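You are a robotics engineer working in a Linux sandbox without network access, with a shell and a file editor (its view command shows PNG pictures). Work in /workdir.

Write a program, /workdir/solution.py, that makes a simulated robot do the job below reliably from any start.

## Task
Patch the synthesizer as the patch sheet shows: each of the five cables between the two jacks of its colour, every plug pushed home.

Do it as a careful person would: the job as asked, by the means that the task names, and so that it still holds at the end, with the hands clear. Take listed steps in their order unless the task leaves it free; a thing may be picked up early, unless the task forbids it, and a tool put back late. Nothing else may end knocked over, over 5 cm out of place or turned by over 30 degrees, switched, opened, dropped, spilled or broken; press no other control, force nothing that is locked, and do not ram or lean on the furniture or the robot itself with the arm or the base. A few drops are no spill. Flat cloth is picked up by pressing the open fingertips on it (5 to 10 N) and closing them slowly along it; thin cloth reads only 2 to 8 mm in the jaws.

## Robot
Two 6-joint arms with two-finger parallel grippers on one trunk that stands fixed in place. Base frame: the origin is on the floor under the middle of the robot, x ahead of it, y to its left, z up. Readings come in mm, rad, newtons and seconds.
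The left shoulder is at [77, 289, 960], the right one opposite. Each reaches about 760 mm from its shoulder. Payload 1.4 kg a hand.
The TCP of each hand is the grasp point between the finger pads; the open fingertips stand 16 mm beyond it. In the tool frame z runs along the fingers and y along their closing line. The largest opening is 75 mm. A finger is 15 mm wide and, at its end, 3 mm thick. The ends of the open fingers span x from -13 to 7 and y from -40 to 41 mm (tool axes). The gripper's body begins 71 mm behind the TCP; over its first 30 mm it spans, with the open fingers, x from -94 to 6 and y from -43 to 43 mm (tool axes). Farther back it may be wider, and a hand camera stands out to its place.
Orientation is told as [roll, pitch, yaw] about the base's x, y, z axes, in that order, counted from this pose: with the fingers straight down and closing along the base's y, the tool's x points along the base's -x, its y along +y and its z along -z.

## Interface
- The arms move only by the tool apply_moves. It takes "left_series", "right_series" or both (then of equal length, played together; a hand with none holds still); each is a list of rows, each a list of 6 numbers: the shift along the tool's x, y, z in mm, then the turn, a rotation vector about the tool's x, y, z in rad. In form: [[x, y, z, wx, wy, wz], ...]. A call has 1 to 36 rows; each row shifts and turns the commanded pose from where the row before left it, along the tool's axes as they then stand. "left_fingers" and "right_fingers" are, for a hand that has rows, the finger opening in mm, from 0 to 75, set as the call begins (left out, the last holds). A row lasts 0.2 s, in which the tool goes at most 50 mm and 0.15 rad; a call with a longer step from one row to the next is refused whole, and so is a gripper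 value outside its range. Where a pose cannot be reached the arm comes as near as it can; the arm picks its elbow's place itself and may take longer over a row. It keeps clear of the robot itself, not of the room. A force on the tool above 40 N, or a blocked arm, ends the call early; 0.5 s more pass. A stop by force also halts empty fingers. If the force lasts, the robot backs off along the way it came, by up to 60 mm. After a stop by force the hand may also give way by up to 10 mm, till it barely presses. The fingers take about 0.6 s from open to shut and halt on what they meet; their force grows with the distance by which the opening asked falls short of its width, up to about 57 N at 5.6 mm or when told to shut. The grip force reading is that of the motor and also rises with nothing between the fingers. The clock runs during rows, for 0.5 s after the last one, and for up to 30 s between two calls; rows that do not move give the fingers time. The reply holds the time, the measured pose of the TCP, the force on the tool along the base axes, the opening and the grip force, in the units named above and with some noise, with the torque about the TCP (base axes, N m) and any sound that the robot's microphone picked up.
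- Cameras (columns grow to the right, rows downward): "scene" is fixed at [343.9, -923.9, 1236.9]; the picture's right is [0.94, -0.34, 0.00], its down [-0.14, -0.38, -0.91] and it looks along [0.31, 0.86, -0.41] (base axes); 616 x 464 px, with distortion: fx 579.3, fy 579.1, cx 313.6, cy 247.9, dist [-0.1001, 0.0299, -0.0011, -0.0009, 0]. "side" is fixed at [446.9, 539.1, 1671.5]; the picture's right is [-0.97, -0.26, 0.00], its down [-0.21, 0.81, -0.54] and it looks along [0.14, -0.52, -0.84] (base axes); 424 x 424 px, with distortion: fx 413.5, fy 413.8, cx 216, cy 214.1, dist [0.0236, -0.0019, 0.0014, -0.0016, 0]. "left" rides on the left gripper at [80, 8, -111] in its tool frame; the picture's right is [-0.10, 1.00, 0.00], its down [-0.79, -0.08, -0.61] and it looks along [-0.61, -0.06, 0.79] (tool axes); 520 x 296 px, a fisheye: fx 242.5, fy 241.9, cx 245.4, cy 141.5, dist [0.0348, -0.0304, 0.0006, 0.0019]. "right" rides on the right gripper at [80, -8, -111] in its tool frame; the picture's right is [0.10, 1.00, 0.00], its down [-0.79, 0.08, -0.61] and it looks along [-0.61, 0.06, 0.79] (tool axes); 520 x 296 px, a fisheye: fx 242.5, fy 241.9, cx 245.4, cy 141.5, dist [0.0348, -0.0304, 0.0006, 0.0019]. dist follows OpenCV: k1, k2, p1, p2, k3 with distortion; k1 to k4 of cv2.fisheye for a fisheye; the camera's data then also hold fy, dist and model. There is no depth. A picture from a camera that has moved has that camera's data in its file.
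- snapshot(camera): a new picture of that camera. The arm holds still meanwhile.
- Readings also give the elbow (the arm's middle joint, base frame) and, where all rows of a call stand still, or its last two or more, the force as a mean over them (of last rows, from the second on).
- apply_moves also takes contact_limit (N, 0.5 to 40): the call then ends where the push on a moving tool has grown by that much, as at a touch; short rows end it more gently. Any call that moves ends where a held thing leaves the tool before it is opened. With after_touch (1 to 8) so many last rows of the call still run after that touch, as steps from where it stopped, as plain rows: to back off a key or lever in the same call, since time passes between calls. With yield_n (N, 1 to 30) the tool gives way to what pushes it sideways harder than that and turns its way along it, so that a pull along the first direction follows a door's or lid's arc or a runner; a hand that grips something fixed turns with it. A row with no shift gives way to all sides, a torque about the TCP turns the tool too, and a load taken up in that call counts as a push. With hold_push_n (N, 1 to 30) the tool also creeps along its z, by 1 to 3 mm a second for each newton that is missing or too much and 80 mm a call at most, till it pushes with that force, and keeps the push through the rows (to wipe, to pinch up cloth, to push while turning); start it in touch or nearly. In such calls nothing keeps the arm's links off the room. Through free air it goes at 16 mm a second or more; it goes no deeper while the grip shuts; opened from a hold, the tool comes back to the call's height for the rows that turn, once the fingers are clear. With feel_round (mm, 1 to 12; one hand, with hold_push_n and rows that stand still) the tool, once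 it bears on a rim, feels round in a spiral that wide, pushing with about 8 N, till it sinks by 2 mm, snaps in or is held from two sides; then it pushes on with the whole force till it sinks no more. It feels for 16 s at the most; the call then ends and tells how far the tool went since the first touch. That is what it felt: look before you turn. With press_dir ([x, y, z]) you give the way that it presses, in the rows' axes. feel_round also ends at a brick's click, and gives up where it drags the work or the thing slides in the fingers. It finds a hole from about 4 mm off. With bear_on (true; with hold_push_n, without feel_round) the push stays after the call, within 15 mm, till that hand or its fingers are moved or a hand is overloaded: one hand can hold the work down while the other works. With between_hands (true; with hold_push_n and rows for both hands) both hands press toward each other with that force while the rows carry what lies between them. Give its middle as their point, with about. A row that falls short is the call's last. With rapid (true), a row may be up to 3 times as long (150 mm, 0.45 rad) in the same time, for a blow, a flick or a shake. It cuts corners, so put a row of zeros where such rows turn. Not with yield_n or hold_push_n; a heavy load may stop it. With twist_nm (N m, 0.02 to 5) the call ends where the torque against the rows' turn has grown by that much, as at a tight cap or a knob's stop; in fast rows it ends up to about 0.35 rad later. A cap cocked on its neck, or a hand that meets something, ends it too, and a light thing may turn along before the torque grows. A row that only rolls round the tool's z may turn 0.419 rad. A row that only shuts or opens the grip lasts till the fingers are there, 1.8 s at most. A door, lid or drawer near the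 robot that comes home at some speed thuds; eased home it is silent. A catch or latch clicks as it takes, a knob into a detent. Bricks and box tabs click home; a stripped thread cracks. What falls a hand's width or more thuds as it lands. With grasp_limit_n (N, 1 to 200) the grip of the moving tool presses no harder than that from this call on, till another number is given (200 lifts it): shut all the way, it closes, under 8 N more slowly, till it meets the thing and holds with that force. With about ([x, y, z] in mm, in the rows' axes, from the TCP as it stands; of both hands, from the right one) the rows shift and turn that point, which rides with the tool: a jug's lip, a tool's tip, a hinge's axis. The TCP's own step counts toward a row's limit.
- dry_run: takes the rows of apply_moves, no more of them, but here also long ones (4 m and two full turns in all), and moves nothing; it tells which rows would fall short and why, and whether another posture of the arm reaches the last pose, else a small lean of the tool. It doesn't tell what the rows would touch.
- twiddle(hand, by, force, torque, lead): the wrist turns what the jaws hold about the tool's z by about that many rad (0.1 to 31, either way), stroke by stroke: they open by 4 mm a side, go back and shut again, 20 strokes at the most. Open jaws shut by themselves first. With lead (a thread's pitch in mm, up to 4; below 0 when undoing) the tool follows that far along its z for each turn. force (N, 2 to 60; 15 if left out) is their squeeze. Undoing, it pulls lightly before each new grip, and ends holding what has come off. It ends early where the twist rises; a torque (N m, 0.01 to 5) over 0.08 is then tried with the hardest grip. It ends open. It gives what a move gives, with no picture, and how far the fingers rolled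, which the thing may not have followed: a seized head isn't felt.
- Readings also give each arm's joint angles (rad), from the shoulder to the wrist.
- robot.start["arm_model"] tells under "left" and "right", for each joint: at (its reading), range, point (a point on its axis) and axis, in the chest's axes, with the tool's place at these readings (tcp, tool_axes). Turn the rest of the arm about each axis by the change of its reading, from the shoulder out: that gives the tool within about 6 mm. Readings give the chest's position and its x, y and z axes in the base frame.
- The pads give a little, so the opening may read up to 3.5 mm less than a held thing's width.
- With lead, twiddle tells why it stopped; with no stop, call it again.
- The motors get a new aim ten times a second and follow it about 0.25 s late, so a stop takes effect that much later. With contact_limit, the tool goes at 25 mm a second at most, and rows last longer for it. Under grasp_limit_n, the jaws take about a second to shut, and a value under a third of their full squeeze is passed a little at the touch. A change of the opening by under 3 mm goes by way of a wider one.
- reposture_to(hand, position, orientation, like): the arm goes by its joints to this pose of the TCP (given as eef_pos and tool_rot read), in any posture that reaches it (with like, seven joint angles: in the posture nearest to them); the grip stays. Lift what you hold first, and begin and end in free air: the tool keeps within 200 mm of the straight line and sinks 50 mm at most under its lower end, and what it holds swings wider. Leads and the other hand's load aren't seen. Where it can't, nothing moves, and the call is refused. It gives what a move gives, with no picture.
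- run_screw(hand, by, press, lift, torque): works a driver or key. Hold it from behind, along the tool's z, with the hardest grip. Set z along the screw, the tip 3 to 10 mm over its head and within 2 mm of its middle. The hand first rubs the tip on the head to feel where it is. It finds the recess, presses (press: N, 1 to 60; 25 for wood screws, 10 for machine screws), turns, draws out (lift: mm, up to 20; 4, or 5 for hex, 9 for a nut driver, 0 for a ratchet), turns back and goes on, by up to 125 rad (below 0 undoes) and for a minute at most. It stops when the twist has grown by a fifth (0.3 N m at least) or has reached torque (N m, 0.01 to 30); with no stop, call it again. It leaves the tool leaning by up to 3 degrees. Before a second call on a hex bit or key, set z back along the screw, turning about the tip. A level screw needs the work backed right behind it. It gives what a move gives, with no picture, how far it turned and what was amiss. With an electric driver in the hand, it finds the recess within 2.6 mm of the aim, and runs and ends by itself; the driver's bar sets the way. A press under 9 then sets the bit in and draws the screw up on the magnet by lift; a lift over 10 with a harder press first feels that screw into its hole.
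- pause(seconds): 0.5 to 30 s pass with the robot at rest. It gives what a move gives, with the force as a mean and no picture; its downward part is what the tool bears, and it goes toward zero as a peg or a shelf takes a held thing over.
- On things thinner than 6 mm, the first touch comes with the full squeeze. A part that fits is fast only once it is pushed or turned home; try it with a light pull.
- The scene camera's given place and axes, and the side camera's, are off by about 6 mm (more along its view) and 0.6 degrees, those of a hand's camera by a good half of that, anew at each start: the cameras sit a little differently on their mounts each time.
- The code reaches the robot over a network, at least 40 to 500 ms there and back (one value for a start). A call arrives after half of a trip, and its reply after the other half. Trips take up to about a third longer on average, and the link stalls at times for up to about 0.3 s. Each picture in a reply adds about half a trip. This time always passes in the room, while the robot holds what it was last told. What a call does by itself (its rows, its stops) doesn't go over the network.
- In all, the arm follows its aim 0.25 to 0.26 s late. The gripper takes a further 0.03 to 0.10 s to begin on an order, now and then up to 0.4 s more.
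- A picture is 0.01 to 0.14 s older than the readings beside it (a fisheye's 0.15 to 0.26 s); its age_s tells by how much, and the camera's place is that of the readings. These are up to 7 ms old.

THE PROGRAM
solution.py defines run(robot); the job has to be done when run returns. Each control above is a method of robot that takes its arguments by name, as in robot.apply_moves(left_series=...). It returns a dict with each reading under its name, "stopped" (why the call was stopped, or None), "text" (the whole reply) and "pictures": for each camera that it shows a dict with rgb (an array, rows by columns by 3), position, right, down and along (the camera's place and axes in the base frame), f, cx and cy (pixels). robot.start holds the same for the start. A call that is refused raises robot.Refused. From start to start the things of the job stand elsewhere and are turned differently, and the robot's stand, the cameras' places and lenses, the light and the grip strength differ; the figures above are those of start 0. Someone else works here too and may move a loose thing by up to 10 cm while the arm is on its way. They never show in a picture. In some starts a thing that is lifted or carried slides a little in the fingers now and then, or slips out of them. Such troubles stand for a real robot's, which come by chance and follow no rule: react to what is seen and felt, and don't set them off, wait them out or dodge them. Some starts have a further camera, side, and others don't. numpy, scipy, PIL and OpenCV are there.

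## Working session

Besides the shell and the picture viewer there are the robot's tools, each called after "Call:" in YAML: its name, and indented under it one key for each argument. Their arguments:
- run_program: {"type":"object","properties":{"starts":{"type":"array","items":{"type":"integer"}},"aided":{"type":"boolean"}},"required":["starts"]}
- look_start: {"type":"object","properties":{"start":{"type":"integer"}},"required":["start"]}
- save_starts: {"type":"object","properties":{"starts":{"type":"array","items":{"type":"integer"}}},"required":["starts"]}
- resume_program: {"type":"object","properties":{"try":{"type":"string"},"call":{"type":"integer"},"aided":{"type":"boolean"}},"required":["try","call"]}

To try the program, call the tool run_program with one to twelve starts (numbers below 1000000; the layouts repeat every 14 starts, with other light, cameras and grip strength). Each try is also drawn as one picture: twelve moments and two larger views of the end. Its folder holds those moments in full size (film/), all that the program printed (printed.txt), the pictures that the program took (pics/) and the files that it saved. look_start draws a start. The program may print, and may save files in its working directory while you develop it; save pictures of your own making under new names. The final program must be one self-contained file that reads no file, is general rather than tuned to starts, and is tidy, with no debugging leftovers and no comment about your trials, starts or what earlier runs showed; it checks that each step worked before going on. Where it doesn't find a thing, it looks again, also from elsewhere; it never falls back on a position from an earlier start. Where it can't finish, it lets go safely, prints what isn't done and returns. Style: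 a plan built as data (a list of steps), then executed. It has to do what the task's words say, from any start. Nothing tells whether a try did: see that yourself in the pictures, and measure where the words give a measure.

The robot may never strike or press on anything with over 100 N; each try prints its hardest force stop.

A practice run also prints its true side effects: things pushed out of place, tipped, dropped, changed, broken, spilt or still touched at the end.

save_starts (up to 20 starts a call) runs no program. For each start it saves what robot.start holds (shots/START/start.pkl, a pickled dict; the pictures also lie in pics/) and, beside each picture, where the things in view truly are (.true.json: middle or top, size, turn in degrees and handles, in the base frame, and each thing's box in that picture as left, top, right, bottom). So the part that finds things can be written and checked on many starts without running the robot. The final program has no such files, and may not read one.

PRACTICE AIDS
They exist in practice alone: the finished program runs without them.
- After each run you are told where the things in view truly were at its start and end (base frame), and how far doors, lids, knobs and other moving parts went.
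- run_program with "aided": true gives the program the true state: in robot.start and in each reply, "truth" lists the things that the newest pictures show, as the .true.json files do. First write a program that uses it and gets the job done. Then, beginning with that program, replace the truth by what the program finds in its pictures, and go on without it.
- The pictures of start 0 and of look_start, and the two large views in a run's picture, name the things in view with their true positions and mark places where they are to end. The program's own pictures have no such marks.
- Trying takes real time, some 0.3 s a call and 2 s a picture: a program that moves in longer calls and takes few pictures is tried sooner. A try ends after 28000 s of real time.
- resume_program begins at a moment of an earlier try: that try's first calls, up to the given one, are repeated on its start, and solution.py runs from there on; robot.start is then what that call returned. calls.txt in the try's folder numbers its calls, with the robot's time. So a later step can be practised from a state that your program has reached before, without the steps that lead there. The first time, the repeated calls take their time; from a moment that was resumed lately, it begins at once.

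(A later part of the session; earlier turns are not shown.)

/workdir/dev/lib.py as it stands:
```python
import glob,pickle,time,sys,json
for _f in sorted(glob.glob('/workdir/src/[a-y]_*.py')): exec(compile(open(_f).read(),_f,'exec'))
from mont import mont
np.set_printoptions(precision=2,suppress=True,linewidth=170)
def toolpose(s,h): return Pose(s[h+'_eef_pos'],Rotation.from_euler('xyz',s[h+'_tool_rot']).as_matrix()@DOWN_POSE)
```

```bash
cd /workdir; sed -n 400,882p src/g_work.py
```

```text
        """
        seating = self.seating_costs(jack)
        if any(self.choose_haul(arm, in_hand(rad(100)), seating, self.lanes_for(colour)) for arm in self.arms.values()):
            views = self.locate(colour)
            if any(map(self.hemmed_in, self.lying[colour])):
                if not self.lay_out(colour, seating, views, all(self.ground(plug.middle) <= self.mat for plug in self.lying[colour])):
                    raise Trouble(f"no hand gets at the {colour} cable")
                return False
        self.behind.remove(colour)
        return True

    def way_from(self, grasp, colour, jack, seating):
        """The best way from this grasp to the jack: straight, by a new hold in the air, or by laying the plug down."""
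        cost, place = grasp.cost + 5 * (grasp.bite < SURE_BITE), self.panel @ jack_place(jack)
        if grasp.direct:
            return Way(cost, grasp)
        more, relay = self.choose_relay(grasp.arm, grasp.held, seating, grasp.point, place, self.anchor(colour))
        if relay and self.setbacks[colour] % 4 < 3:
            return Way(cost + more - 2, grasp, relay=relay)
        more, lay = self.choose_lay(grasp.arm, grasp.lean, seating, self.stages_for(colour, jack, grasp.plug))
        return Way(cost + more + 3, grasp, lay=lay)

    def fetch(self, colour, jack):
        """Take a plug so that it can go into the jack, or else make that easier. Tells whether a plug is held."""
        seating, place, loose = self.seating_costs(jack), self.panel @ jack_place(jack), self.anchor(colour) is None
        try:
            views = self.locate(colour)
        except Trouble:
            if loose:
                raise
            self.unplug(colour, seating)
            return False
        for plug, own in itertools.product(self.lying[colour], self.patch[colour]):
            if plug.back[2] > .8 and norm(self.panel.inv() @ plug.tip - jack_place(own) - ENTERED * UP) < 10:
                self.seated[own] = colour
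                return False
        failed = self.failed[colour]
        grasps = filter(None, [self.choose_grasp(plug, seating, self.clutter(views, plug), failed) for plug in self.lying[colour]])
        way = min((self.way_from(grasp, colour, jack, seating) for grasp in grasps), default=Way(np.inf),
                  key=lambda way: way.cost + norm(way.grasp.point - place) / 15)
        hopeless = way.cost == np.inf or len(failed) > 3 or way.cost > 28 and len(failed) > 0
        awkward = hopeless or way.cost > 28 or way.grasp.bite < SURE_BITE or any(map(self.lies_behind, self.lying[colour]))
        if loose and awkward and (self.moves[colour] < 3 or hopeless) and self.lay_out(colour, seating, views):
            return False
        if not loose and (hopeless and self.setbacks[colour] > 1 or way.lay and len(self.staged[colour]) > 3):
            self.unplug(colour, seating)
            return False
        if way.cost == np.inf:
            raise Blocked(f"no hand gets at a {colour} plug")
        self.take(way.grasp, colour)
        if way.relay:
            self.change_hold(way.relay, colour)
        elif way.lay:
            self.staged[colour].append(way.lay.plug.middle)
            self.lay(way.lay, colour)
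        return not way.lay

    # -- seating

    def watch(self, arm, spot, views):
        """A picture of a spot just over the panel from this arm, as much from the side as the others allow."""
        def worth(eyes, jacks):
            way = unit(eyes - spot)
            value = differs(eyes, spot, views) * np.minimum(jacks, 8) * (jacks > 4) * norm(way[:, :2]) ** 2
            if self.holder:
                value *= .3 + abs(way @ self.holder.pose.R[:, 1])
            return value * np.clip((way[:, 2] - .15) / .2, 0, 1) / norm(eyes - spot)

        return self.view_from_best([arm], spot, worth)

    def fit_hold(self, colour, view, outlines, spread):
        """Fit the held plug to a new picture and to earlier outlines. Gives the outlines that show it."""
        self.check_grip()
        if view is None or view.doubt > 1.5 or behind_cables(view, colour, self.holder.pose @ self.held):
            log("no view", view and view.doubt)  # DEV
            return outlines
        tried = outlines + [Outline(view, colour, self.holder.pose, self.held)]
        held, shown = fit_upright(tried, squared(self.held), FINGERS_FROM + 6, spread)
        axis = held.R[:, 2]  # DEV
        log(f"hold {held.p} was {self.held.p} lean {np.degrees(np.arctan2(-axis[0], -axis[2])):.1f} side {np.degrees(axis[1]):.1f} {shown} from {self.panel.inv() @ view.pose.p}")  # DEV
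        if not shown[-1] or abs(held.p[1]) > 5.5:
            return outlines
        self.held = held
        check_hand(self, self.holder, colour, held, False)  # DEV
        return list(itertools.compress(tried, shown))

    def measure_hold(self, colour, shunned):
        """Find how the plug sits in the hand, from two looks of the other that differ from the shunned. Gives the outlines.

        The plug is lifted over the cables if it does not show at first.
        """
        arm, views, outlines = self.holder, list(shunned), []
        for look in range(5):
            if look == 2 and self.can_take(arm, arm.aim.shifted(40 * UP), 12):
                arm.line(arm.aim.shifted(40 * UP), step=10, rest=3)
                views = [outline.view for outline in outlines]
            view = self.watch(self.other(arm), arm.pose @ self.held @ [0, 0, PIN + 2], views)
            views += [view] if view else []
            outlines = self.fit_hold(colour, view, outlines, self.spread)
            if len(outlines) > 1:
                break
        if not outlines:
            raise Trouble("the plug does not show in the hand")
        return outlines

    def touching(self, tool, height):
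        """The command for the held pin to stand so far over the panel; or, below 0, to press on it or sink into a jack."""
        return self.holder.pressing(tool.shifted(height * UP), self.held.p, max(-height / 2.5, 0))

    def sweep(self, mouth, cable, turn):
        """Slide the pin over the panel to push a cable off the jack, each way in turn. Tells whether there was room."""
        arm, middle = self.holder, cable[norm(cable) < norm(cable).min() + 3].mean(0)
        across = heading(azimuth(np.linalg.eigh(np.cov(cable.T))[1][:, 2]) + np.pi / 2)
        across, tool = across * np.copysign(1, across @ middle) * (-1) ** (turn // 2), mouth @ self.held.inv()
        for way, side in itertools.product((across, -across), (5 * (-1) ** turn, -5 * (-1) ** turn)):
            track = [tool.shifted(side * np.cross(UP, way) + s * way) for s in np.linspace(middle @ way - 9, 22, 12)]
            if all(self.can_take(arm, pose, 12) and min(self.clearance(arm, pose, 12)) > 2 for pose in track):
                log("SWEEP", way @ self.panel.R, side, middle @ self.panel.R, len(cable))  # DEV
                trim = arm.approach(track[0].shifted(7 * UP), UP, 1.5)
                arm.play([self.touching(track[0].shifted(trim), height) for height in (4, 1, -2)]
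                         + [self.touching(pose.shifted(trim), -2) for pose in track], rest=2)
                log("swept to", (arm.pose @ self.held.p - mouth.p) @ self.panel.R, arm.force); film(self, self.other(arm))  # DEV
                arm.line(track[-1].shifted(20 * UP), step=6)
                return True
        return False

    def line_up(self, colour, mouth, outlines):
        """Bring the pin just over the jack, as the other hand's camera sees it.

        Gives the shift that the command needs, or None if the plug turns in the fingers meanwhile.
        """
        arm, watcher, trim, lean = self.holder, self.other(self.holder), 0., lean_of(self.held)
        for _ in range(3):
            trim = arm.approach(mouth.shifted(5 * UP) @ self.held.inv(), UP, .6, trim)
            before, spot = self.held, arm.pose @ self.held @ [0, 0, PIN + 2]
            if self.sees_past_holder(watcher, watcher.pose @ watcher.camera, spot):
                view = self.look(watcher)
            else:
                log("hidden")  # DEV
                view = self.watch(watcher, spot, [outline.view for outline in outlines[:-1]])
            self.fit_hold(colour, view, outlines[:-1], HOLD_SPREAD / 2)
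            if abs(lean_of(self.held) - lean) > rad(7):
                return None
            if norm(((arm.pose @ self.held.p) - (arm.pose @ before.p))[:2]) < .6:
                break
        return trim

    def enter(self, mouth, trim):
        """Let the pin down into the jack, lightly, and rub it round if it stands on the rim. Tells whether it is in."""
        arm, tool = self.holder, (mouth @ self.held.inv()).shifted(trim)
        ways = [[self.touching(tool, height) for height in (3, 1, -1, -3, -5)]]
        ways += [[self.touching(tool.shifted(radius * heading(turn)), -5) for turn in rad(range(0, 390, 24))] for radius in RUBS]
        depths = []
        for way in ways:
            arm.play(way + [self.touching(tool, -7)], rest=3)
            log("enter tip", arm.pose @ self.held.p - mouth.p, arm.force)  # DEV
            depths.append((mouth.p - arm.pose @ self.held.p)[2])
            if depths[-1] > max([4.8] + [depth + 1.2 for depth in depths[:-1]][:1]) and arm.force[2] < 8:
                return True
        return False

    def push(self, mouth, most):
        """Push the entered plug straight down, harder and harder, till it snaps or up to this force."""
        arm, held, before = self.holder, self.held, self.ear.snaps
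        entered = arm.pose @ held.p

        def at(height):
            return Pose([*entered[:2], mouth.p[2] + height], mouth.R) @ held.inv()

        for force in range(5, most + 1, 3):
            depth = max((arm.pose @ held.p - mouth.p)[2] - 1.5, HOME - 3)
            arm.line(arm.pressing(at(depth), held.p, force), rest=3)
            log("push", force, "tip", arm.pose @ held.p - mouth.p, arm.force, self.ear.snaps - before)  # DEV
            self.strained = arm.force[2] > 16
            if self.ear.snaps > before or norm(arm.force) > force + 10:
                break
        arm.line(at(max((arm.pose @ held.p - mouth.p)[2], HOME)), rest=2)

    def grip_anew(self, mouth):
        """Take a fresh hold of the plug that stands in the jack, as steep as the arm allows. Gives the upright mouth."""
        arm, tip = self.holder, self.holder.pose @ self.held.p
        upright = Pose(mouth.p, rot([0, 0, azimuth(mouth.R[:, 0])]))
        plug = Pose([*tip[:2], max(tip[2], mouth.p[2] + ENTERED - 2)], upright.R)
        for held in (in_hand(rad(lean)) for lean in (65, 70, 75, 80)):
            if all(self.can_take(arm, plug.shifted(h * UP) @ held.inv(), NARROW, 5, .08) for h in (0, HOME - ENTERED)):
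                arm.line(arm.pose, rest=2)
                arm.grip(16)
                arm.line(plug @ held.inv(), step=4, rest=2)
                arm.line((plug @ held.inv()).shifted(.7 * (plug.p - arm.pose @ held.p)), rest=2)
                arm.grip(0)
                self.held = held
                log("regrip", arm.pose @ held.p - plug.p)  # DEV
                self.check_grip()
                return upright
        return mouth

    def push_home(self, mouth):
        """Push the entered plug till it snaps, with a fresh hold where it jams or the hand lacks room, and let go."""
        before = self.ear.snaps
        with contextlib.suppress(Trouble):
            self.park(self.other(self.holder))
        tips, rest = self.clearance(self.holder, mouth.shifted(HOME * UP) @ self.held.inv(), NARROW)
        self.push(mouth, 17 if tips > 2 and rest > 7 else 5)
        for most in (17, 17, 20):
            if self.ear.snaps == before:
                mouth = self.grip_anew(mouth)
                self.push(mouth, most)
        self.withdraw()

    def withdraw(self):
        """Let go of a plug that stands in a jack."""
        arm = self.holder
        self.let_go(arm, NARROW, self.raised(arm, arm.pose @ Pose([0, 0, -22]), 6, NARROW))
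        with contextlib.suppress(Trouble):
            arm.line(self.raised(arm, arm.pose @ Pose([0, 0, -15]), 55, NARROW), step=20)

    def mend_hold(self, colour, jack):
        """Take a better hold of a plug that does not go into its jack. Tells whether there was one."""
        arm, place = self.holder, self.panel @ jack_place(jack)
        _, relay = self.choose_relay(arm, self.held, self.seating_costs(jack), arm.pose.p, place, self.anchor(colour))
        if relay:
            self.change_hold(relay, colour)
        return bool(relay)

    def drape_anew(self, colour, over, turn):
        """Lift the held plug high and bring it down from before or behind this pose, so that its cable falls differently."""
        arm, anchor = self.holder, self.anchor(colour)
        middle = over.p if anchor is None else (over.p + anchor) / 2
        self.park(self.other(arm))
        log("DRAPE", turn)  # DEV
        for place, height in ((middle, 250), (over.p + 90 * (-1) ** turn * self.panel.R[:, 0], 110)):
            with contextlib.suppress(Trouble):
                self.travel(arm, self.raised(arm, Pose([*place[:2], over.p[2]], over.R), height, 12), load=self.held.p)

    def insert(self, colour, jack):
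        """Carry the held plug to its jack, clear that of cables, and push the plug in."""
        arm, views, shunned, sweeps, misses, mends = self.holder, [], [], 0, 0, 0

        def too_flat(seat):
            return mends < 2 and lean_of(self.held) > rad(77) and (seat.cost > 2.6 or misses)

        for _ in range(12):
            seat = self.seat_for(arm, self.held, jack, slants=SLANTS, shunned=shunned)
            if seat is None or misses == 3 or too_flat(seat):
                if self.mend_hold(colour, jack):
                    misses, mends = 0, mends + 1
                    continue
                if seat is None or misses == 3:
                    raise Trouble("the plug sits too badly in the hand")
                mends = 2
            log("mouth turn", np.degrees(seat.turn), seat.cost)  # DEV
            over = seat.mouth.shifted(16 * UP) @ self.held.inv()
            if norm(over.p - arm.pose.p) > 35 or norm(over.minus(arm.pose)[3:]) > .3:
                self.carry(colour, seat.mouth.p, over.shifted(24 * UP))
            arm.line(over, step=8, rest=3)
            outlines = self.measure_hold(colour, views[-misses:][:1] if misses else [])
            views = [outline.view for outline in outlines]
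            seat = self.seat_for(arm, self.held, jack, seat.turn + rad([0, -7.5, 7.5]), SLANTS)
            if seat is None or too_flat(seat) or norm((seat.mouth.p - arm.pose @ self.held.p)[:2]) > 20:
                continue
            cable = self.cable_at(jack, views)
            if sweeps < 6 and (norm(cable) < PLUG_RADIUS + 1).sum() > 4:
                sweeps += 1
                if sweeps % 3 == 2 or not self.sweep(seat.mouth, cable, sweeps // 2):
                    shunned.append(seat.turn)
                    self.drape_anew(colour, over, len(shunned) + self.setbacks[colour])
                continue
            mouth = seat.mouth.shifted(seat.mouth.R @ (AIM * [1, 1 if arm.hand == "right" else -1, 0]))
            trim = self.line_up(colour, mouth, outlines)
            if trim is not None and self.enter(mouth, trim):
                self.seated[jack] = colour
                self.push_home(mouth)
                return
            arm.line(arm.pose.shifted(12 * UP), step=6)
            misses += 1
        raise Trouble("the pin does not find the jack")

    def gap_at(self, views, jack, colour):
        """How far the plug in a jack stands from home, and the evidence that there is one."""
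        place, fits = self.panel @ jack_place(jack), []

        def prior(plug):
            return np.r_[(plug.tip - place)[:2] / .4, (plug.tip[2] - place[2] - HOME) / 8, plug.back[:2] / .05]

        windows = [Window(view, colour, self.panel, place + 18 * UP) for view in views]
        for gap in (0, 6):
            plug = fit_plug(windows, Plug(place + (HOME + MIDDLE + gap) * UP, UP), prior)
            fits.append((plug_evidence(windows, plug), plug.tip[2] - place[2] - HOME))
        evidence, gap = max(fits)
        log(f"gap {jack} {gap:.1f} evidence {evidence:.2f} of {len(views)}")  # DEV
        check_seat(self, jack, colour)  # DEV
        return gap, evidence

    def inspect(self, jack, views):
        """How far the plug in a jack stands from home; one that seems to stand out is looked at again. Adds to the views."""
        spot, gap = self.panel @ jack_place(jack) + 8 * UP, UNSEEN
        arms = sorted(self.arms.values(), key=lambda arm: norm(spot - SHOULDER[arm.hand]))
        for arm in [arms[0], *arms, arms[1], None]:
            if len(views) > 1:
                fitted, evidence = self.gap_at(views, jack, self.seated[jack])
                gap = fitted if evidence > .7 else MISSING if evidence < -1.5 else UNSEEN
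                if gap < 2.6 or gap != UNSEEN and abs(evidence) > 2:
                    break
            view = arm and self.watch(arm, spot, views)
            views += [view] if view else []
        return gap

    def take_seated(self, jack, gap):
        """Take hold of a plug that stands in its jack, so far from home. Gives the pose at the jack's mouth."""
        colour = self.seated.pop(jack)
        seating = self.seating_costs(jack)
        hand, lean = min(seating, key=seating.get, default=(None, None))
        seat = hand and self.seat_for(self.arms[hand], in_hand(rad(lean)), jack)
        self.seated[jack] = colour
        if seat is None:
            raise Blocked("no hand gets at the seated plug")
        arm, held = self.arms[hand], in_hand(rad(lean))
        tool = seat.mouth.shifted((HOME + gap) * UP) @ held.inv()
        self.park(self.other(arm))
        self.travel(arm, self.raised(arm, tool @ Pose([0, 0, -30]), 40, NARROW), fingers=NARROW + 2)
        arm.approach(tool, -tool.R[:, 2], 1.5)
        arm.grip(0)
        self.holder, self.held, self.trail = arm, held, [tool.shifted(50 * UP)]
        self.check_grip()
        return seat.mouth

    def pull_out(self, jack):
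        """Draw the held plug out of its jack, harder and harder."""
        arm, tool = self.holder, self.holder.pose
        for force in range(6, 31, 4):
            if arm.pose.p[2] < tool.p[2] + 11:
                arm.line(arm.pressing(tool.shifted(10 * UP), self.held.p, -force), rest=2)
                log("pull", force, arm.pose.p - tool.p, arm.force, arm.opening)  # DEV
        if arm.pose.p[2] < tool.p[2] + 11 or not 7 < arm.opening < 14:
            arm.line(tool, rest=2)
            self.withdraw()
            raise Blocked("the plug does not come out of its jack")
        self.note_empty(jack)
        self.spread = HOLD_SPREAD
        arm.line(self.raised(arm, tool, 50, 12), step=10)

    def seat_again(self, colour, jack):
        """Push home a plug that stands in its jack; every other time, take it out and put it in anew."""
        gap = self.inspect(jack, [])
        if gap == MISSING:
            self.note_empty(jack)
            self.lying[colour] = [Plug(self.panel @ jack_place(jack), UP)]
            raise Trouble("the plug does not stand in its jack")
        mouth = self.take_seated(jack, np.clip(gap, 1, 6))
        if self.doubted[jack] in (2, 4):
            self.pull_out(jack)
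            self.insert(colour, jack)
        else:
            self.push_home(mouth)

    def unplug(self, colour, seating):
        """Pull the seated plug of a cable whose other plug cannot be had, and lay the whole cable out anew."""
        jack = next(jack for jack in self.seated if self.seated[jack] == colour)
        self.staged[colour], self.failed[colour] = [], []
        self.take_seated(jack, 0)
        haul = self.choose_haul(self.holder, self.held, seating, self.lanes_for(colour))
        if not haul:
            self.withdraw()
            raise Blocked(f"the {colour} cable cannot be laid out anew")
        self.pull_out(jack)
        self.bring_along(haul, colour)

    def plug_in(self, colour, jack):
        """One try at getting a plug of this colour home in this jack. Tells whether it is; else the cable may lie better."""
        self.checked, before = False, self.ear.snaps
        if jack in self.seated:
            self.seat_again(colour, jack)
        elif self.fetch(colour, jack):
            self.insert(colour, jack)
        else:
            return False
        snapped = self.ear.snaps > before or self.ear.home > len(self.home)
        if self.strained or not snapped:
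            gap, weary = self.inspect(jack, []), self.doubted[jack] > 4
            if not (gap < (4 if weary else 2.6) or gap == UNSEEN) or not (snapped or weary or jack in self.suspects):
                self.doubted[jack] += 1
                raise Trouble("the plug does not go home")
            self.ear.home += weary and not snapped
        self.note_home(jack)
        return True

    def note_home(self, jack):
        colour = self.seated[jack]
        self.home.add(jack)
        self.staged[colour] = []
        if self.home.issuperset(self.patch[colour]):
            self.lying[colour] = []

    def note_empty(self, jack):
        del self.seated[jack]
        self.home.discard(jack)
        self.suspects.discard(jack)

    def review(self, closely=False):
        """Take those plugs as no longer home that were heard to pop or are seen to stand out. Tells whether all is well."""
        popped, views = len(self.home) - self.ear.home, []
        gaps = {jack: self.inspect(jack, views) for jack in sorted(self.home) if popped > 0 or closely}
        ranked = sorted(gaps, key=lambda jack: 2 * self.doubted[jack] - gaps[jack])
        loose = [jack for i, jack in enumerate(ranked) if i < popped or 4 < gaps[jack] < MISSING and self.doubted[jack] < 2]
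        if gaps: log("POPPED" if loose else "REVIEWED", loose, gaps)  # DEV
        self.home.difference_update(loose)
        self.suspects.update(loose)
        self.doubted.update(loose)
        return not loose

    def check_all(self, *_):
        """Look at every plug that should be home, and clear the hands. Tells whether all are."""
        self.checked = True
        well = self.review(closely=True)
        self.free_hands()
        return well

    # -- when something has gone wrong

    def put_back(self, colour, jack):
        """Lay the held plug down for another try; with its whole cable, if that is loose."""
        arm, seating, pose = self.holder, self.seating_costs(jack), self.holder.pose @ self.held
        haul = self.anchor(colour) is None and self.choose_haul(arm, self.held, seating, self.lanes_for(colour))
        if haul:
            self.bring_along(haul, colour)
            return
        stages = self.stages_for(colour, jack, Plug(pose @ [0, 0, MIDDLE], pose.R[:, 2]))
        _, lay = self.choose_lay(arm, lean_of(self.held), seating, stages)
        if lay:
            self.lay(lay, colour)

    def bring_over_mat(self, colour):
        """Take what the hand holds to the nearest place over the mat, if it is near the edge of the table."""
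        arm, anchor = self.holder, self.anchor(colour)
        if arm.opening < .4 or (self.table.inv() @ arm.pose.p)[0] > MAT[0, 0] + 20:
            return
        self.park(self.other(arm))
        places = self.table @ np.array(list(itertools.product((-30, 20, 70), (-300, -240, 240, 300), [40])))
        for place in sorted(places, key=lambda place: norm(place - arm.pose.p)):
            outward = azimuth(place - SHOULDER[arm.hand])
            for axes in (rot((outward - azimuth(arm.pose.p - SHOULDER[arm.hand])) * UP) @ arm.pose.R, tool_axes(outward, .3)):
                if (anchor is None or norm(place - anchor) < 300) and self.free_in_air(arm, Pose(place, axes)):
                    self.travel(arm, Pose(place, axes))
                    return

    def recover(self, colour, jack):
        """After a step has failed: take a held plug back the way it came and lay it down, and clear the hands."""
        arm = self.holder
        if arm and self.held and 7 < arm.opening < 14 and jack not in self.seated:
            with contextlib.suppress(Trouble):
                self.park(self.other(arm))
                reached = np.argmin([norm(pose.p - arm.pose.p) for pose in self.trail])
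                arm.follow(self.trail[reached::-1], 15)
                self.put_back(colour, jack)
        if self.holder and self.held and jack not in self.seated:
            with contextlib.suppress(Trouble):
                self.bring_over_mat(colour)
            self.lying[colour] = [Plug([*arm.pose.p[:2], self.ground(arm.pose.p)], UP)]
        if jack in self.seated and self.ear.home > len(self.home) and not self.doubted[jack]:
            self.note_home(jack)
        self.free_hands()

    def lowered(self, arm):
        """The pose straight below the hand from which a thing that it lets go has no way to fall."""
        pose = arm.pose
        for lower in (arm.pose.shifted(-depth * UP) for depth in range(10, 500, 10)):
            if (not self.can_take(arm, lower, WIDE) or min(self.clearance(arm, lower, WIDE)) < 15
                    or lower.p[2] < self.ground(lower.p) + 40):
                break
            pose = lower
        return pose

    def free_hands(self):
        arm = self.holder
        if arm:
            with contextlib.suppress(Trouble):
                arm.line(self.lowered(arm) if arm.opening > .4 else arm.pose, step=15)
            with contextlib.suppress(Trouble):
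                self.let_go(arm, WIDE, self.raised(arm, arm.pose @ Pose([0, 0, -20]), 20, WIDE))
            self.holder = self.held = None
        for arm in 2 * list(self.arms.values()):
            with contextlib.suppress(Trouble):
                self.park(arm)
```

```bash
cd /workdir; cat src/z_run.py; cat src/e_sight.py
```

```text
# ---------------------------------------------------------------- the plan

Step = namedtuple("Step", "text action colour jack")
MOST_TRIES, MOST_TO_BRING_OUT = 26, 8  # for each cable
MOST_TIME = 5000.  # seconds


def prepare(bench):
    """Find the synthesizer, calibrate both arms on it, see where the cables lie and read the sheet."""
    first_views = [bench.picture(name) for name in bench.fixed]
    bench.find_panel(first_views)
    for view in first_views:
        bench.balance(view)
    for arm in bench.arms.values():
        bench.calibrate(arm)
    bench.settle_frames()
    bench.patch = bench.read_sheet(first_views + bench.survey())
    bench.behind = {colour for colour in bench.patch if all(map(bench.lies_behind, bench.lying[colour]))}
    bench.order = cable_order(bench)


def loose_side(bench, colour):
    """How far to the left of the panel's middle a cable's loose plugs lie."""
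    return np.mean([bench.from_above(plug.middle)[1] for plug in bench.lying[colour]] or [0])


def cable_order(bench):
    """The cables on the side that those from behind will span, the inner one first; then those; then the rest."""
    side = np.sign(sum(jack_place(jack)[1] for colour in bench.behind for jack in bench.patch[colour]) or 1)
    beside = sorted(set(bench.patch) - bench.behind, key=lambda colour: abs(loose_side(bench, colour)))
    first = [colour for colour in beside if side * loose_side(bench, colour) > 0]
    return list(dict.fromkeys(first + sorted(bench.behind) + beside))


def make_plan(bench):
    """The steps that are left.

    Cables are brought out from behind the synthesizer while the panel is bare. Then it goes cable by cable, the
    nearer jack first; but an IN jack waits for the OUT jack that it would bar. A look at all plugs comes last.
    """
    wanted, plan = {}, []
    for colour in bench.order:
        side = np.sign(loose_side(bench, colour))
        for jack in sorted(bench.patch[colour], key=lambda jack: -side * jack_place(jack)[1]):
            if jack not in bench.home:
                wanted[jack] = colour
        if colour in bench.behind:
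            outer = max(bench.patch[colour], key=lambda jack: abs(jack_place(jack)[1]))
            plan.append(Step(f"the {colour} cable out from behind the synthesizer", bench.bring_out, colour, outer))
    while wanted:
        jack = next(jack for jack in wanted if jack[0] == "OUT" or ("OUT", jack[1]) not in wanted)
        colour = wanted.pop(jack)
        plan.append(Step(f"a {colour} plug into {jack[0]} jack {jack[1] + 1}", bench.plug_in, colour, jack))
    if plan or not bench.checked:
        plan.append(Step("a look at all plugs", bench.check_all, None, None))
    return plan


def postpone(bench, colour):
    """Let the next unfinished cable go first."""
    order = bench.order
    later = [other for other in order[order.index(colour) + 1:] if not bench.home.issuperset(bench.patch[other])]
    if later:
        order.remove(colour)
        order.insert(order.index(later[0]) + 1, colour)


def attempt(bench, step):
    """Try a step once, and clear up if it fails. Tells whether it is done."""
    try:
        return step.action(step.colour, step.jack)
    except (Trouble, ArithmeticError, LookupError, ValueError, TypeError, AttributeError) as trouble:
        log("TROUBLE", trouble, "" if isinstance(trouble, Trouble) else __import__("traceback").format_exc())  # DEV
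        print(f"{step.text}: {trouble}")
        bench.recover(step.colour, step.jack)
        bench.setbacks[step.colour] += 1
        if step.action == bench.plug_in and (isinstance(trouble, Blocked) or bench.setbacks[step.colour] % 5 == 0):
            postpone(bench, step.colour)
        return False


def carry_out(bench, plan, tries):
    """Do the steps in turn, till one is not done or undoes an earlier one."""
    for step in plan:
        checkpoint(bench, tries)  # DEV
        log("=========", step.text)  # DEV
        done = attempt(bench, step)
        tries[step.colour] += 1
        if tries[step.colour] >= MOST_TO_BRING_OUT:
            bench.behind.discard(step.colour)
        if tries[step.colour] >= MOST_TRIES and step.colour in bench.order and not done:
            bench.order.remove(step.colour)
        if not bench.review() or not done:
            return


def work(bench, tries):
    while bench.ear.time < MOST_TIME and (plan := make_plan(bench)):
        carry_out(bench, plan, tries)


def run(robot):
    bench = Patcher(robot)
    try:
        prepare(bench)
        work(bench, Counter())
    except Trouble as trouble:
        print(trouble)
    if bench.panel:
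        bench.free_hands()
    left = [f"a {colour} plug into {row} jack {column + 1}" for colour, jacks in bench.patch.items()
            for row, column in jacks if (row, column) not in bench.home]
    print("Not done: " + "; ".join(left or ["the whole patch"]) if left or not bench.patch else "All plugs are home.")

# ---------------------------------------------------------------- seeing plugs

# The coloured parts of a plug along its axis: from, to, radius.
SECTIONS = ((PIN, PIN + BODY, PLUG_RADIUS), (PIN + BODY, PLUG_LENGTH, 3.1), (PLUG_LENGTH, PLUG_LENGTH + 7, CABLE_RADIUS))
FARTHEST_LOOK = 460.
REACH = np.array([[-300., -640., -200.], [268., 640., 400.]])  # where plugs are looked for (table frame)


class Plug:
    """The middle of a plug's body and the direction from there to its cable."""

    def __init__(self, middle, back):
        self.middle, self.back = np.array(middle, float), unit(back)
        self.tip = self.at(0)

    def at(self, distance):
        return self.middle + (distance - MIDDLE) * self.back

    def lowest(self):
        rim = PLUG_RADIUS * np.hypot(*self.back[:2])
        return min(self.tip[2] - PIN_RADIUS / 2, self.at(PIN)[2] - rim, self.at(PIN + BODY)[2] - rim)


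def outside_plug(eye, rays, middles, backs, sections=SECTIONS):
    """By how much each ray misses each of these plugs (plugs by rays); below 0 where it hits."""
    tips = middles - MIDDLE * backs - eye
    cos = backs @ rays.T
    sin = np.sqrt(np.maximum(1 - cos * cos, 1e-6))
    across = abs(np.cross(backs, tips) @ rays.T) / sin
    along = (cos * (tips @ rays.T) - (backs * tips).sum(1)[:, None]) / sin
    misses = []
    for start, end, radius in sections:
        bulge = abs(cos) * np.sqrt(np.maximum(radius ** 2 - across ** 2, 0))
        misses.append(np.maximum(across - radius, np.maximum(start * sin - along, along - end * sin) - bulge))
    return np.min(misses, 0)


class Window:
    """The pixels of a picture round a place, with how much each one tells about a plug of one colour."""

    def __init__(self, view, colour, panel, place, radius=42.):
        self.eye, self.doubt = view.pose.p, np.hypot(view.doubt, view.spread * norm(place - panel.p))
        distance = norm(place - self.eye)
        self.pixel = distance / view.f[0]
        centre, half = view.project(place), radius / self.pixel * 1.2
        stride = max(1, int(.9 / self.pixel))
        u, v = np.meshgrid(*[np.arange(max(0, int(c - half)), min(n, int(c + half)), stride)
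                             for c, n in zip(centre, view.size)])
        u, v = u.ravel(), v.ravel()
        self.rays = view.rays(np.stack([u, v], -1))
        self.value = view.colour(colour)[v, u]
        others = cv2.dilate((view.cable_pixels() > (view.colour(colour) > .2)).astype(np.uint8), np.ones((3, 3)))
        hidden = (view.clear[v, u] == 0) | (others[v, u] > 0) | screened(panel, self.eye, self.eye + distance * self.rays)
        self.weight = np.where(hidden, self.value > .5, 1.) * (self.rays @ unit(place - self.eye) > distance / np.hypot(distance, radius))
        self.shift = np.zeros(3)

    def cover(self, middles, backs, softness, pixels=np.s_[:]):
        miss = outside_plug(self.eye + self.shift, self.rays[pixels], middles, backs)
        return 1 / (1 + np.exp(np.clip(miss / max(softness, .4 * self.pixel), -30, 30)))

    def near(self, plug, reach):
        miss = outside_plug(self.eye + self.shift, self.rays, plug.middle[None], plug.back[None])[0]
        return np.flatnonzero((miss < reach) & (self.weight > 0))

    def agreement(self, plug):
        """The share of the plug's body that is in sight, how much of that has the colour, and how much round it."""
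        arguments = (self.eye + self.shift, self.rays, plug.middle[None], plug.back[None])
        body, whole = outside_plug(*arguments, SECTIONS[:1])[0], outside_plug(*arguments)[0]
        inner = (body < -self.pixel / 2) & (self.weight > 0)
        rim = (whole > 1.2 * self.pixel) & (body < 3 + 1.2 * self.pixel) & (self.weight > 0)
        stem = (whole < -self.pixel / 4) & (body > 2) & (self.weight > 0)
        in_sight = inner.sum() / max((body < -self.pixel / 2).sum(), 1)
        return np.array([in_sight] + [(self.value[part].sum() + 2 * usual) / (part.sum() + 2)
                                      for part, usual in ((inner, .5), (rim, .2), (stem, .7))])


def fit_plug(windows, plug, prior, softness=(2., 2., 1.2, 1.2, .6, .6, 0, 0, 0, 0)):
    """Move a plug till its outline matches all windows. prior(plug) gives further misfits, in sigmas."""
    steps, count = np.vstack([np.zeros(6), np.diag([.05] * 3 + [.003] * 3)]), len(windows)
    for window in windows:
        window.shift = np.zeros(3)
    for soft in softness:
        variants = [Plug(plug.middle + s[:3], plug.back + s[3:]) for s in steps]
        middles, backs = np.array([p.middle for p in variants]), np.array([p.back for p in variants])
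        info, pull = np.diag([.01] * 3 + [4.] * 3 + [0.] * 3 * count), np.zeros(6 + 3 * count)

        def add(misfits, columns, signs):
            J = ((misfits[1:] - misfits[0]) / steps[1:].sum(1)[:, None])[signs[0]] * signs[1][:, None]
            info[np.ix_(columns, columns)] += J @ J.T
            pull[columns] -= J @ misfits[0]

        add(np.array([prior(p) for p in variants]), np.arange(6), (np.arange(6), np.ones(6)))
        for i, window in enumerate(windows):
            pixels, own = window.near(plug, 4 * max(soft, window.pixel)), 6 + 3 * i + np.arange(3)
            add(window.cover(middles, backs, soft, pixels) - window.value[pixels], np.r_[:6, own],
                (np.r_[:6, :3], np.r_[np.ones(6), -np.ones(3)]))
            info[own, own] += window.doubt ** -2
            pull[own] -= window.shift / window.doubt ** 2
        step = np.linalg.solve(info, pull)
        step /= max(1, norm(step[:3]) / 4, norm(step[3:6]) / .25)
        plug = Plug(plug.middle + step[:3], plug.back + step[3:6])
        for i, window in enumerate(windows):
            window.shift = window.shift + step[6 + 3 * i:9 + 3 * i]
    plug.spread = np.linalg.inv(info)[:3, :3]
    return plug


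def plug_evidence(windows, plug):
    """How well the windows bear a plug out: about 1 for each that shows it, below 0 for each that denies it."""
    total = 0.
    for window in windows:
        in_sight, inner, rim, stem = window.agreement(plug)
        strain = max(norm(window.shift) / window.doubt - 2, 0)
        total += min(1.5 * in_sight, 1) * min(1.35 / window.pixel, 1) ** 2 * max(1 - 3 * (1 - inner) - 1.5 * rim - .8 * (1 - stem) - .3 * strain, -1)
    return total


def sphere_directions(count):
    z = np.linspace(-1, 1, count)
    turn = 2.39996 * np.arange(count)
    return np.stack([np.sqrt(1 - z * z) * np.cos(turn), np.sqrt(1 - z * z) * np.sin(turn), z], -1)


class Sight(Bench):
    """Finds plugs and cables in pictures."""

    def from_above(self, points):
        return (self.panel.inv() @ points)[..., :2]

    def ground(self, point):
        """The height of what is under a point: the panel, the mat or the table."""
        if box_distance(self.from_above(point), CASE[:, :2]) < 0:
            return self.panel.p[2]
        return self.panel.p[2] + (MAT if box_distance((self.table.inv() @ point)[:2], MAT[:, :2]) < 5 else TABLE)[1, 2]

    def flat(self, plug):
        """How far a plug is from lying flat on the ground, in sigmas."""
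        return np.array([(plug.middle[2] - PLUG_RADIUS - self.ground(plug.middle)) / .3, plug.back[2] / .005])

    def resting(self, plug):
        """A plug most likely touches the ground, and most likely lies flat; it is not sunk into the table."""
        height, slope = (plug.lowest() - self.ground(plug.middle)) / 1.2, plug.back[2] / .06
        over_table = (self.table.inv() @ plug.middle)[0] > TABLE[0, 0] + 15
        sunk = over_table * min(plug.lowest() - self.panel.p[2] - TABLE[1, 2], 0) / .7
        return np.array([height / (1 + (height / 2) ** 2) ** .4, slope / (1 + (slope / 1.5) ** 2) ** .45, sunk])

    def thick_places(self, views, colour, top):
        """Places at which the pictures show this colour as thick as a plug's body."""
        widths = [cv2.distanceTransform((v.colour(colour) > .45).astype(np.uint8), cv2.DIST_L2, 5) for v in views]
        widest = [cv2.dilate(w, np.ones((5, 5))) for w in widths]
        heights, found = self.mat + np.r_[PLUG_RADIUS, -60:top:3], []
        for view, width in zip(views, widths):
            ridge = cv2.GaussianBlur(width, (0, 0), 1.5)
            for pixel in np.argwhere((ridge == cv2.dilate(ridge, np.ones((7, 7)))) & (width > 1.3))[:, ::-1]:
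                points = view.on_level(np.tile(pixel, (len(heights), 1)), heights)
                local = self.table.inv() @ points
                score = .4 * (heights == heights[0]) - .002 * abs(heights - self.mat)
                for other, wide in zip(views, widest):
                    pixel_size = norm(points - other.pose.p) / other.f[0]
                    radius = (other.sample(wide, other.project(points)) - .5) * pixel_size
                    match = np.maximum(1 - (np.maximum(5.8 - radius, .8 * (radius - 5.8)) / (1.8 + pixel_size)) ** 2, -1)
                    counts = self.in_sight(other, points) & (norm(points - other.pose.p) < FARTHEST_LOOK) | (other is view)
                    score += np.where(counts, match, np.maximum(match, 0))
                score[(box_distance(self.panel.inv() @ points, CASE) < 0) | (box_distance(local, REACH) > 0)
                      | ((local[:, 0] > CASE[0, 0]) & (heights < self.mat - 8))] = -9
                found += [(score.max(), points[score.argmax()]), (score[0], points[0])]
        places = []
        for score, point in sorted(found, key=lambda f: -f[0]):
            if score > .6 and all(norm(point - p) > 12 for p in places):
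                places.append(point)
        return places

    def loose_window(self, view, colour, place):
        """A window on a loose plug, in which the seated plug of its colour does not count."""
        window = Window(view, colour, self.panel, place)
        for jack in self.seated:
            if self.seated[jack] == colour:
                middle = self.panel @ jack_place(jack) + (HOME + MIDDLE) * UP
                window.weight *= outside_plug(window.eye, window.rays, middle[None], UP[None])[0] > 2
        return window

    def plug_at(self, views, colour, place):
        """The plug that fits the pictures best about this place, with the evidence for it."""
        windows = [self.loose_window(view, colour, place) for view in views if norm(view.pose.p - place) < FARTHEST_LOOK]
        windows = [window for window in windows if window.weight.any()]
        backs = np.vstack([sphere_directions(140)[42:], [heading(a) for a in rad(np.arange(0, 360, 15))]])
        misfit = np.zeros(len(backs))
        for window in windows:
            pixels = np.flatnonzero(window.weight)[::3]
            cover = window.cover(np.tile(place, (len(backs), 1)), backs, 1.5, pixels)
            misfit += ((cover - window.value[pixels]) ** 2).sum(1) * window.pixel ** 2
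        back, level, fits = backs[misfit.argmin()], backs[-24:][misfit[-24:].argmin()], []
        starts = [(level, self.flat), (-level, self.flat), (back, self.resting), (back * [-1, -1, 1], self.resting)]
        for start, prior in starts + [(-back, self.resting)] * int(back[2] > .3):
            plug = fit_plug(windows, Plug(place, start), prior)
            evidence = plug_evidence(windows, plug)
            fits.append((evidence + .2 * (prior == self.flat), evidence, plug))
        return max(fits, key=lambda fit: fit[0])[1:]

    def loose_plugs(self, views, colour, top=130.):
        """The plugs of this colour that the pictures show outside the jacks, the surest first."""
        taken = [self.panel @ (jack_place(jack) + [0, 0, BODY / 2]) for jack in self.seated]
        found = []

        def try_at(place):
            if any(norm(place - p) < 14 for p in taken + [plug.middle for _, plug in found]):
                return None
            evidence, plug = self.plug_at(views, colour, place)
            log(f"    {colour} at {self.panel.inv() @ plug.middle} heading {np.degrees(azimuth(plug.back)):.0f} rise {np.degrees(np.arcsin(plug.back[2])):.0f} evidence {evidence:.2f}")  # DEV
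            found.extend([(evidence, plug)] * int(evidence > .5))
            return plug

        places = self.thick_places(views, colour, top)[:8]
        for place, plug in [(place, try_at(place)) for place in places]:
            if plug and len(found) + list(self.seated.values()).count(colour) < 2 and place[2] < self.mat + 10:
                for side in (-15, 15):  # two plugs side by side show as one
                    try_at(plug.middle + side * np.cross(plug.back, UP))
        plugs = []
        for evidence, plug in sorted(found, key=lambda f: -f[0]):
            plug.evidence = evidence
            if all(norm(plug.middle - p) > 11 for p in taken + [other.middle for other in plugs]):
                plugs.append(plug)
        return plugs[:2 - list(self.seated.values()).count(colour)]

    def clutter(self, views, plug):
        """Points round a plug at which the pictures show other plugs and cables."""
        steps = np.arange(-48., 49, 3)
        grid = np.array(list(itertools.product(steps, steps, (2, 6, 10, 15, 21, 28))))
        grid = (grid + [*plug.middle[:2], self.ground(plug.middle)]).reshape(len(steps), -1, 3)
        shown, denied = 0, False
        for view in views:
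            own = outside_plug(view.pose.p, unit(grid - view.pose.p).reshape(-1, 3), plug.middle[None], plug.back[None]) < 2.5
            seen = self.in_sight(view, grid) & ~own.reshape(grid.shape[:2])
            coloured = view.sample(cv2.dilate(view.cable_pixels(), np.ones((3, 3))), view.project(grid)) > 0
            shown, denied = shown + (seen & coloured), denied | (seen & ~coloured)
        return grid[(shown > 1) & ~denied]

    def cable_at(self, jack, views):
        """The points of cables that lie on the panel round a jack, as two or more pictures agree; from the jack's middle."""
        grid = plane_grid((-14, 14), (-14, 14), 1., CABLE_RADIUS).reshape(-1, 3)
        pixels, found = [view.project(self.panel @ (jack_place(jack) + grid)) for view in views], np.zeros(len(grid), bool)
        seen = np.array([view.sample(view.clear, places) > 0 for view, places in zip(views, pixels)])
        for colour in COLOURS:
            shown = np.array([view.sample(view.colour(colour), places) > .4 for view, places in zip(views, pixels)])
            found |= ((shown & seen).sum(0) > 1) & (shown | ~seen).all(0)
        return (grid[found & (norm(grid) < 14)] * [1, 1, 0]) @ self.panel.R.T

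    def cable_on_mat(self, views, colour, least):
        """Points along a cable where at least so many pictures show it on the mat, and its direction at each."""
        grid = self.table @ plane_grid(*MAT.T[:2], 1.5, CABLE_RADIUS - PANEL_HEIGHT)
        shown, denied = np.zeros(grid.shape[:2]), np.zeros(grid.shape[:2])
        for view in views:
            seen = self.in_sight(view, grid) & (norm(grid - view.pose.p) < 450)
            value = view.sample(view.colour(colour), view.project(grid)) * seen
            shown += cv2.dilate(value, np.ones((3, 3))) > .35
            denied += cv2.erode(seen.astype(np.uint8), np.ones((7, 7))) * (cv2.dilate(value, np.ones((7, 7))) < .2)
        cloud, points, tangents = grid[(shown >= least) & (shown > 2 * denied)], [], []
        for point in cloud[::3]:
            if all(norm(point - other) > 8 for other in points[-60:]):
                near = cloud[norm(cloud - point) < 9]
                if len(near) > 10:
                    spreads, axes = np.linalg.eigh(np.cov(near.T))
                    if spreads[2] > 2 * spreads[1]:
                        points.append(point + axes[:, 1] * ((near.mean(0) - point) @ axes[:, 1]))
                        tangents.append(axes[:, 2])
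        return np.reshape(points, (-1, 3)), np.reshape(tangents, (-1, 3))
```

```bash
cd /workdir; cat dev/ed.py; cat dev/ck.py; cat dev/t3.py; cat dev/truth.py | head -120; ls runs | tail -14
```

```text
W='/workdir/src/'
def sub(f,a,b):
    s=open(W+f).read(); assert s.count(a)==1,(f,s.count(a),a); open(W+f,'w').write(s.replace(a,b))
def swap(f,start,end,new):
    s=open(W+f).read(); i=s.index(start); j=s.index(end,i+1) if end else len(s); open(W+f,'w').write(s[:i]+new+s[j:])
from show import *
import lib
os.makedirs('/tmp/mock',exist_ok=True);_cwd=os.getcwd();os.chdir('/tmp/mock')
exec(open('/workdir/dev/devhooks.py').read()+open('/workdir/dev/truth.py').read(),lib.__dict__)
os.chdir(_cwd)
lib.log=lambda *a:print('  ',*a)
np.set_printoptions(precision=1,suppress=True,linewidth=170)
class Dummy:
    Refused=RuntimeError
    def dry_run(s,**k): return dict(text='')
def ck(run,n):
    run=glob.glob('/workdir/runs/'+run)[0]
    b,order,tries=lib.restore(Dummy(),f'{run}/ck_{n}.pkl');return b,run
def plug_in_panel(b,p,head,rise):
    return Plug(b.panel@p,b.panel.R@(heading(rad(head))*np.cos(rad(rise))+UP*np.sin(rad(rise))))
from ck import *
lib.log=lambda *a:None
for name,n in (('027_start2005',64),('027_start2015',None),('027_start2009',60)):
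    if n is None: n=min(int(p.split('_')[-1][:-4]) for p in glob.glob(f'/workdir/runs/{name}/ck_*'))
    b,run=ck(name,n)
    arm=b.arms['left']
    pts=b.panel.inv()@b.strewn['purple'];apex=pts[pts[:,1].argmax()];print(name,'apex',apex,len(pts))
    for sx,sy in ((apex[0],apex[1]-14),(apex[0]-6,apex[1]-17)):
        start=b.panel@[sx,sy,-51.5];res=[]
        outward=azimuth(start-SHOULDER['left'])
        for turn,tilt,roll in itertools.product(range(-50,31,5),range(30,72,3),range(-120,121,10)):
            axes=tool_axes(outward+rad(turn),rad(tilt))@rot([0,0,rad(roll)])
            tool=tips_at(start,axes)
            m=inverse('left',tool.shifted(-arm.shift))[1]
            if m<0 or arm.joints(tool,0,.02) is None: continue
            tips,rest=b.clearance(arm,tool,0)
            if rest>2: res.append((round(m,1),round(rest,1),turn,tilt,roll))
        print(sx,sy,len(res))
        for lo in (2,5,8,12): print('  rest>',lo,sorted([r for r in res if r[1]>lo])[::-1][:3])

def truths(name):
    return [t for t in _TRUTH.get('last') or [] if t['name']==name]
def true_panel(b):
    t=truths('desk synthesizer')
    if t: _TRUTH['panel']=(np.array(t[0]['centre'])+[0,0,18.5],t[0]['yaw']+90)
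    if 'panel' not in _TRUTH: return None
    return Pose(_TRUTH['panel'][0],rot([0,0,rad(_TRUTH['panel'][1])]))@Pose([-2,0,0])
def true_plugs_now(b,colour):
    P=true_panel(b)
    if P is None: return []
    F=b.panel@P.inv();out=[]
    for t in truths(colour+' patch plug'):
        a,k=rad(t['yaw']+90),rad(t['tilt']);back=F.R@(heading(a)*np.sin(k)+UP*np.cos(k))
        out.append((Plug(F@np.array(t['centre'],float)+2*back,back),t))
    return out
def show(b,p):
    return f"{b.panel.inv()@p.middle} head {np.degrees(azimuth(p.back@b.panel.R)):.0f} rise {np.degrees(np.arcsin(p.back[2])):.0f}"
def check_lying(b,colour,plugs):
    log('LYING',colour,[show(b,p)+f' ev {p.evidence:.1f}' for p in plugs],'TRUE',[show(b,p) for p,t in true_plugs_now(b,colour)])
def check_hand(b,arm,colour,held,snap=True):
    if not _TRUTH.get('last'): return
    if snap: b.picture(arm.hand)
    for p,t in true_plugs_now(b,colour):
        if norm(p.middle-arm.pose.p)<35:
            a=p.back@arm.pose.R;log('   INHAND tip',arm.pose.inv()@p.tip,'model',held.p,'lean',round(np.degrees(np.arctan2(-a[0],-a[2])),1),'ERR',p.tip-arm.pose@held.p)
def check_seat(b,jack,colour):
    for p,t in true_plugs_now(b,colour):
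        if norm(p.tip-b.panel@jack_place(jack))<20: log('   TRUE gap',t['centre'][2]-806,'tilt',t['tilt'])
def film(b,arm=None):
    if _TRUTH.get('last'):
        b.picture(b.fixed[0])
        if arm: b.picture(arm.hand)
class _P(pickle.Pickler):
    def persistent_id(s,o):
        if isinstance(o,Spy): return 'robot'
        if isinstance(o,type) and globals().get(o.__name__) is o and o.__name__ in ('Patcher','Arm','Pose','View','Face','Plug','Step','Grasp','Touch','Ear'): return o.__name__
class _U(pickle.Unpickler):
    def persistent_load(s,n): return s.robot if n=='robot' else globals()[n]
def checkpoint(b,tries):
    order=b.order
    n=b.robot.n;index=sum(tries.values());log('CHECKPOINT',n,index)
    _P(open(f'ck_{n}.pkl','wb')).dump((b,order,tries,dict(_TRUTH)))
    if index>=_STOP[0] or _TRUTH.get('t',0)>_STOP[1]: log('CUT');raise Done()
class Done(BaseException): pass
_STOP=[999,2200]
def restore(robot,path):
    u=_U(open(path,'rb'));u.robot=robot;b,order,tries,t=u.load();_TRUTH.update(t)
    b.__dict__.setdefault("staged",{c:[] for c in COLOURS});b.__dict__.setdefault("table",b.panel);b.__dict__.setdefault("failed",{c:[] for c in COLOURS});b.__dict__.setdefault("suspects",set())
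    robot.n=int(path.split('_')[-1][:-4])
    return b,order,tries
def told(b,g):
    return f"{g.arm.hand} at {b.panel.inv()@g.plug.middle} heading {np.degrees(azimuth(g.plug.back@b.panel.R)):.0f} rise {np.degrees(np.arcsin(g.plug.back[2])):.0f} roll {np.degrees(g.roll):.0f} lean {np.degrees(g.lean):.0f} room {b.room_for(g):.0f}"
026_start1030
026_start1034
027_start2003
027_start2004
027_start2005
027_start2007
027_start2008
027_start2009
027_start2010
027_start2012
027_start2014
027_start2015
027_start2024
027_start2028
```

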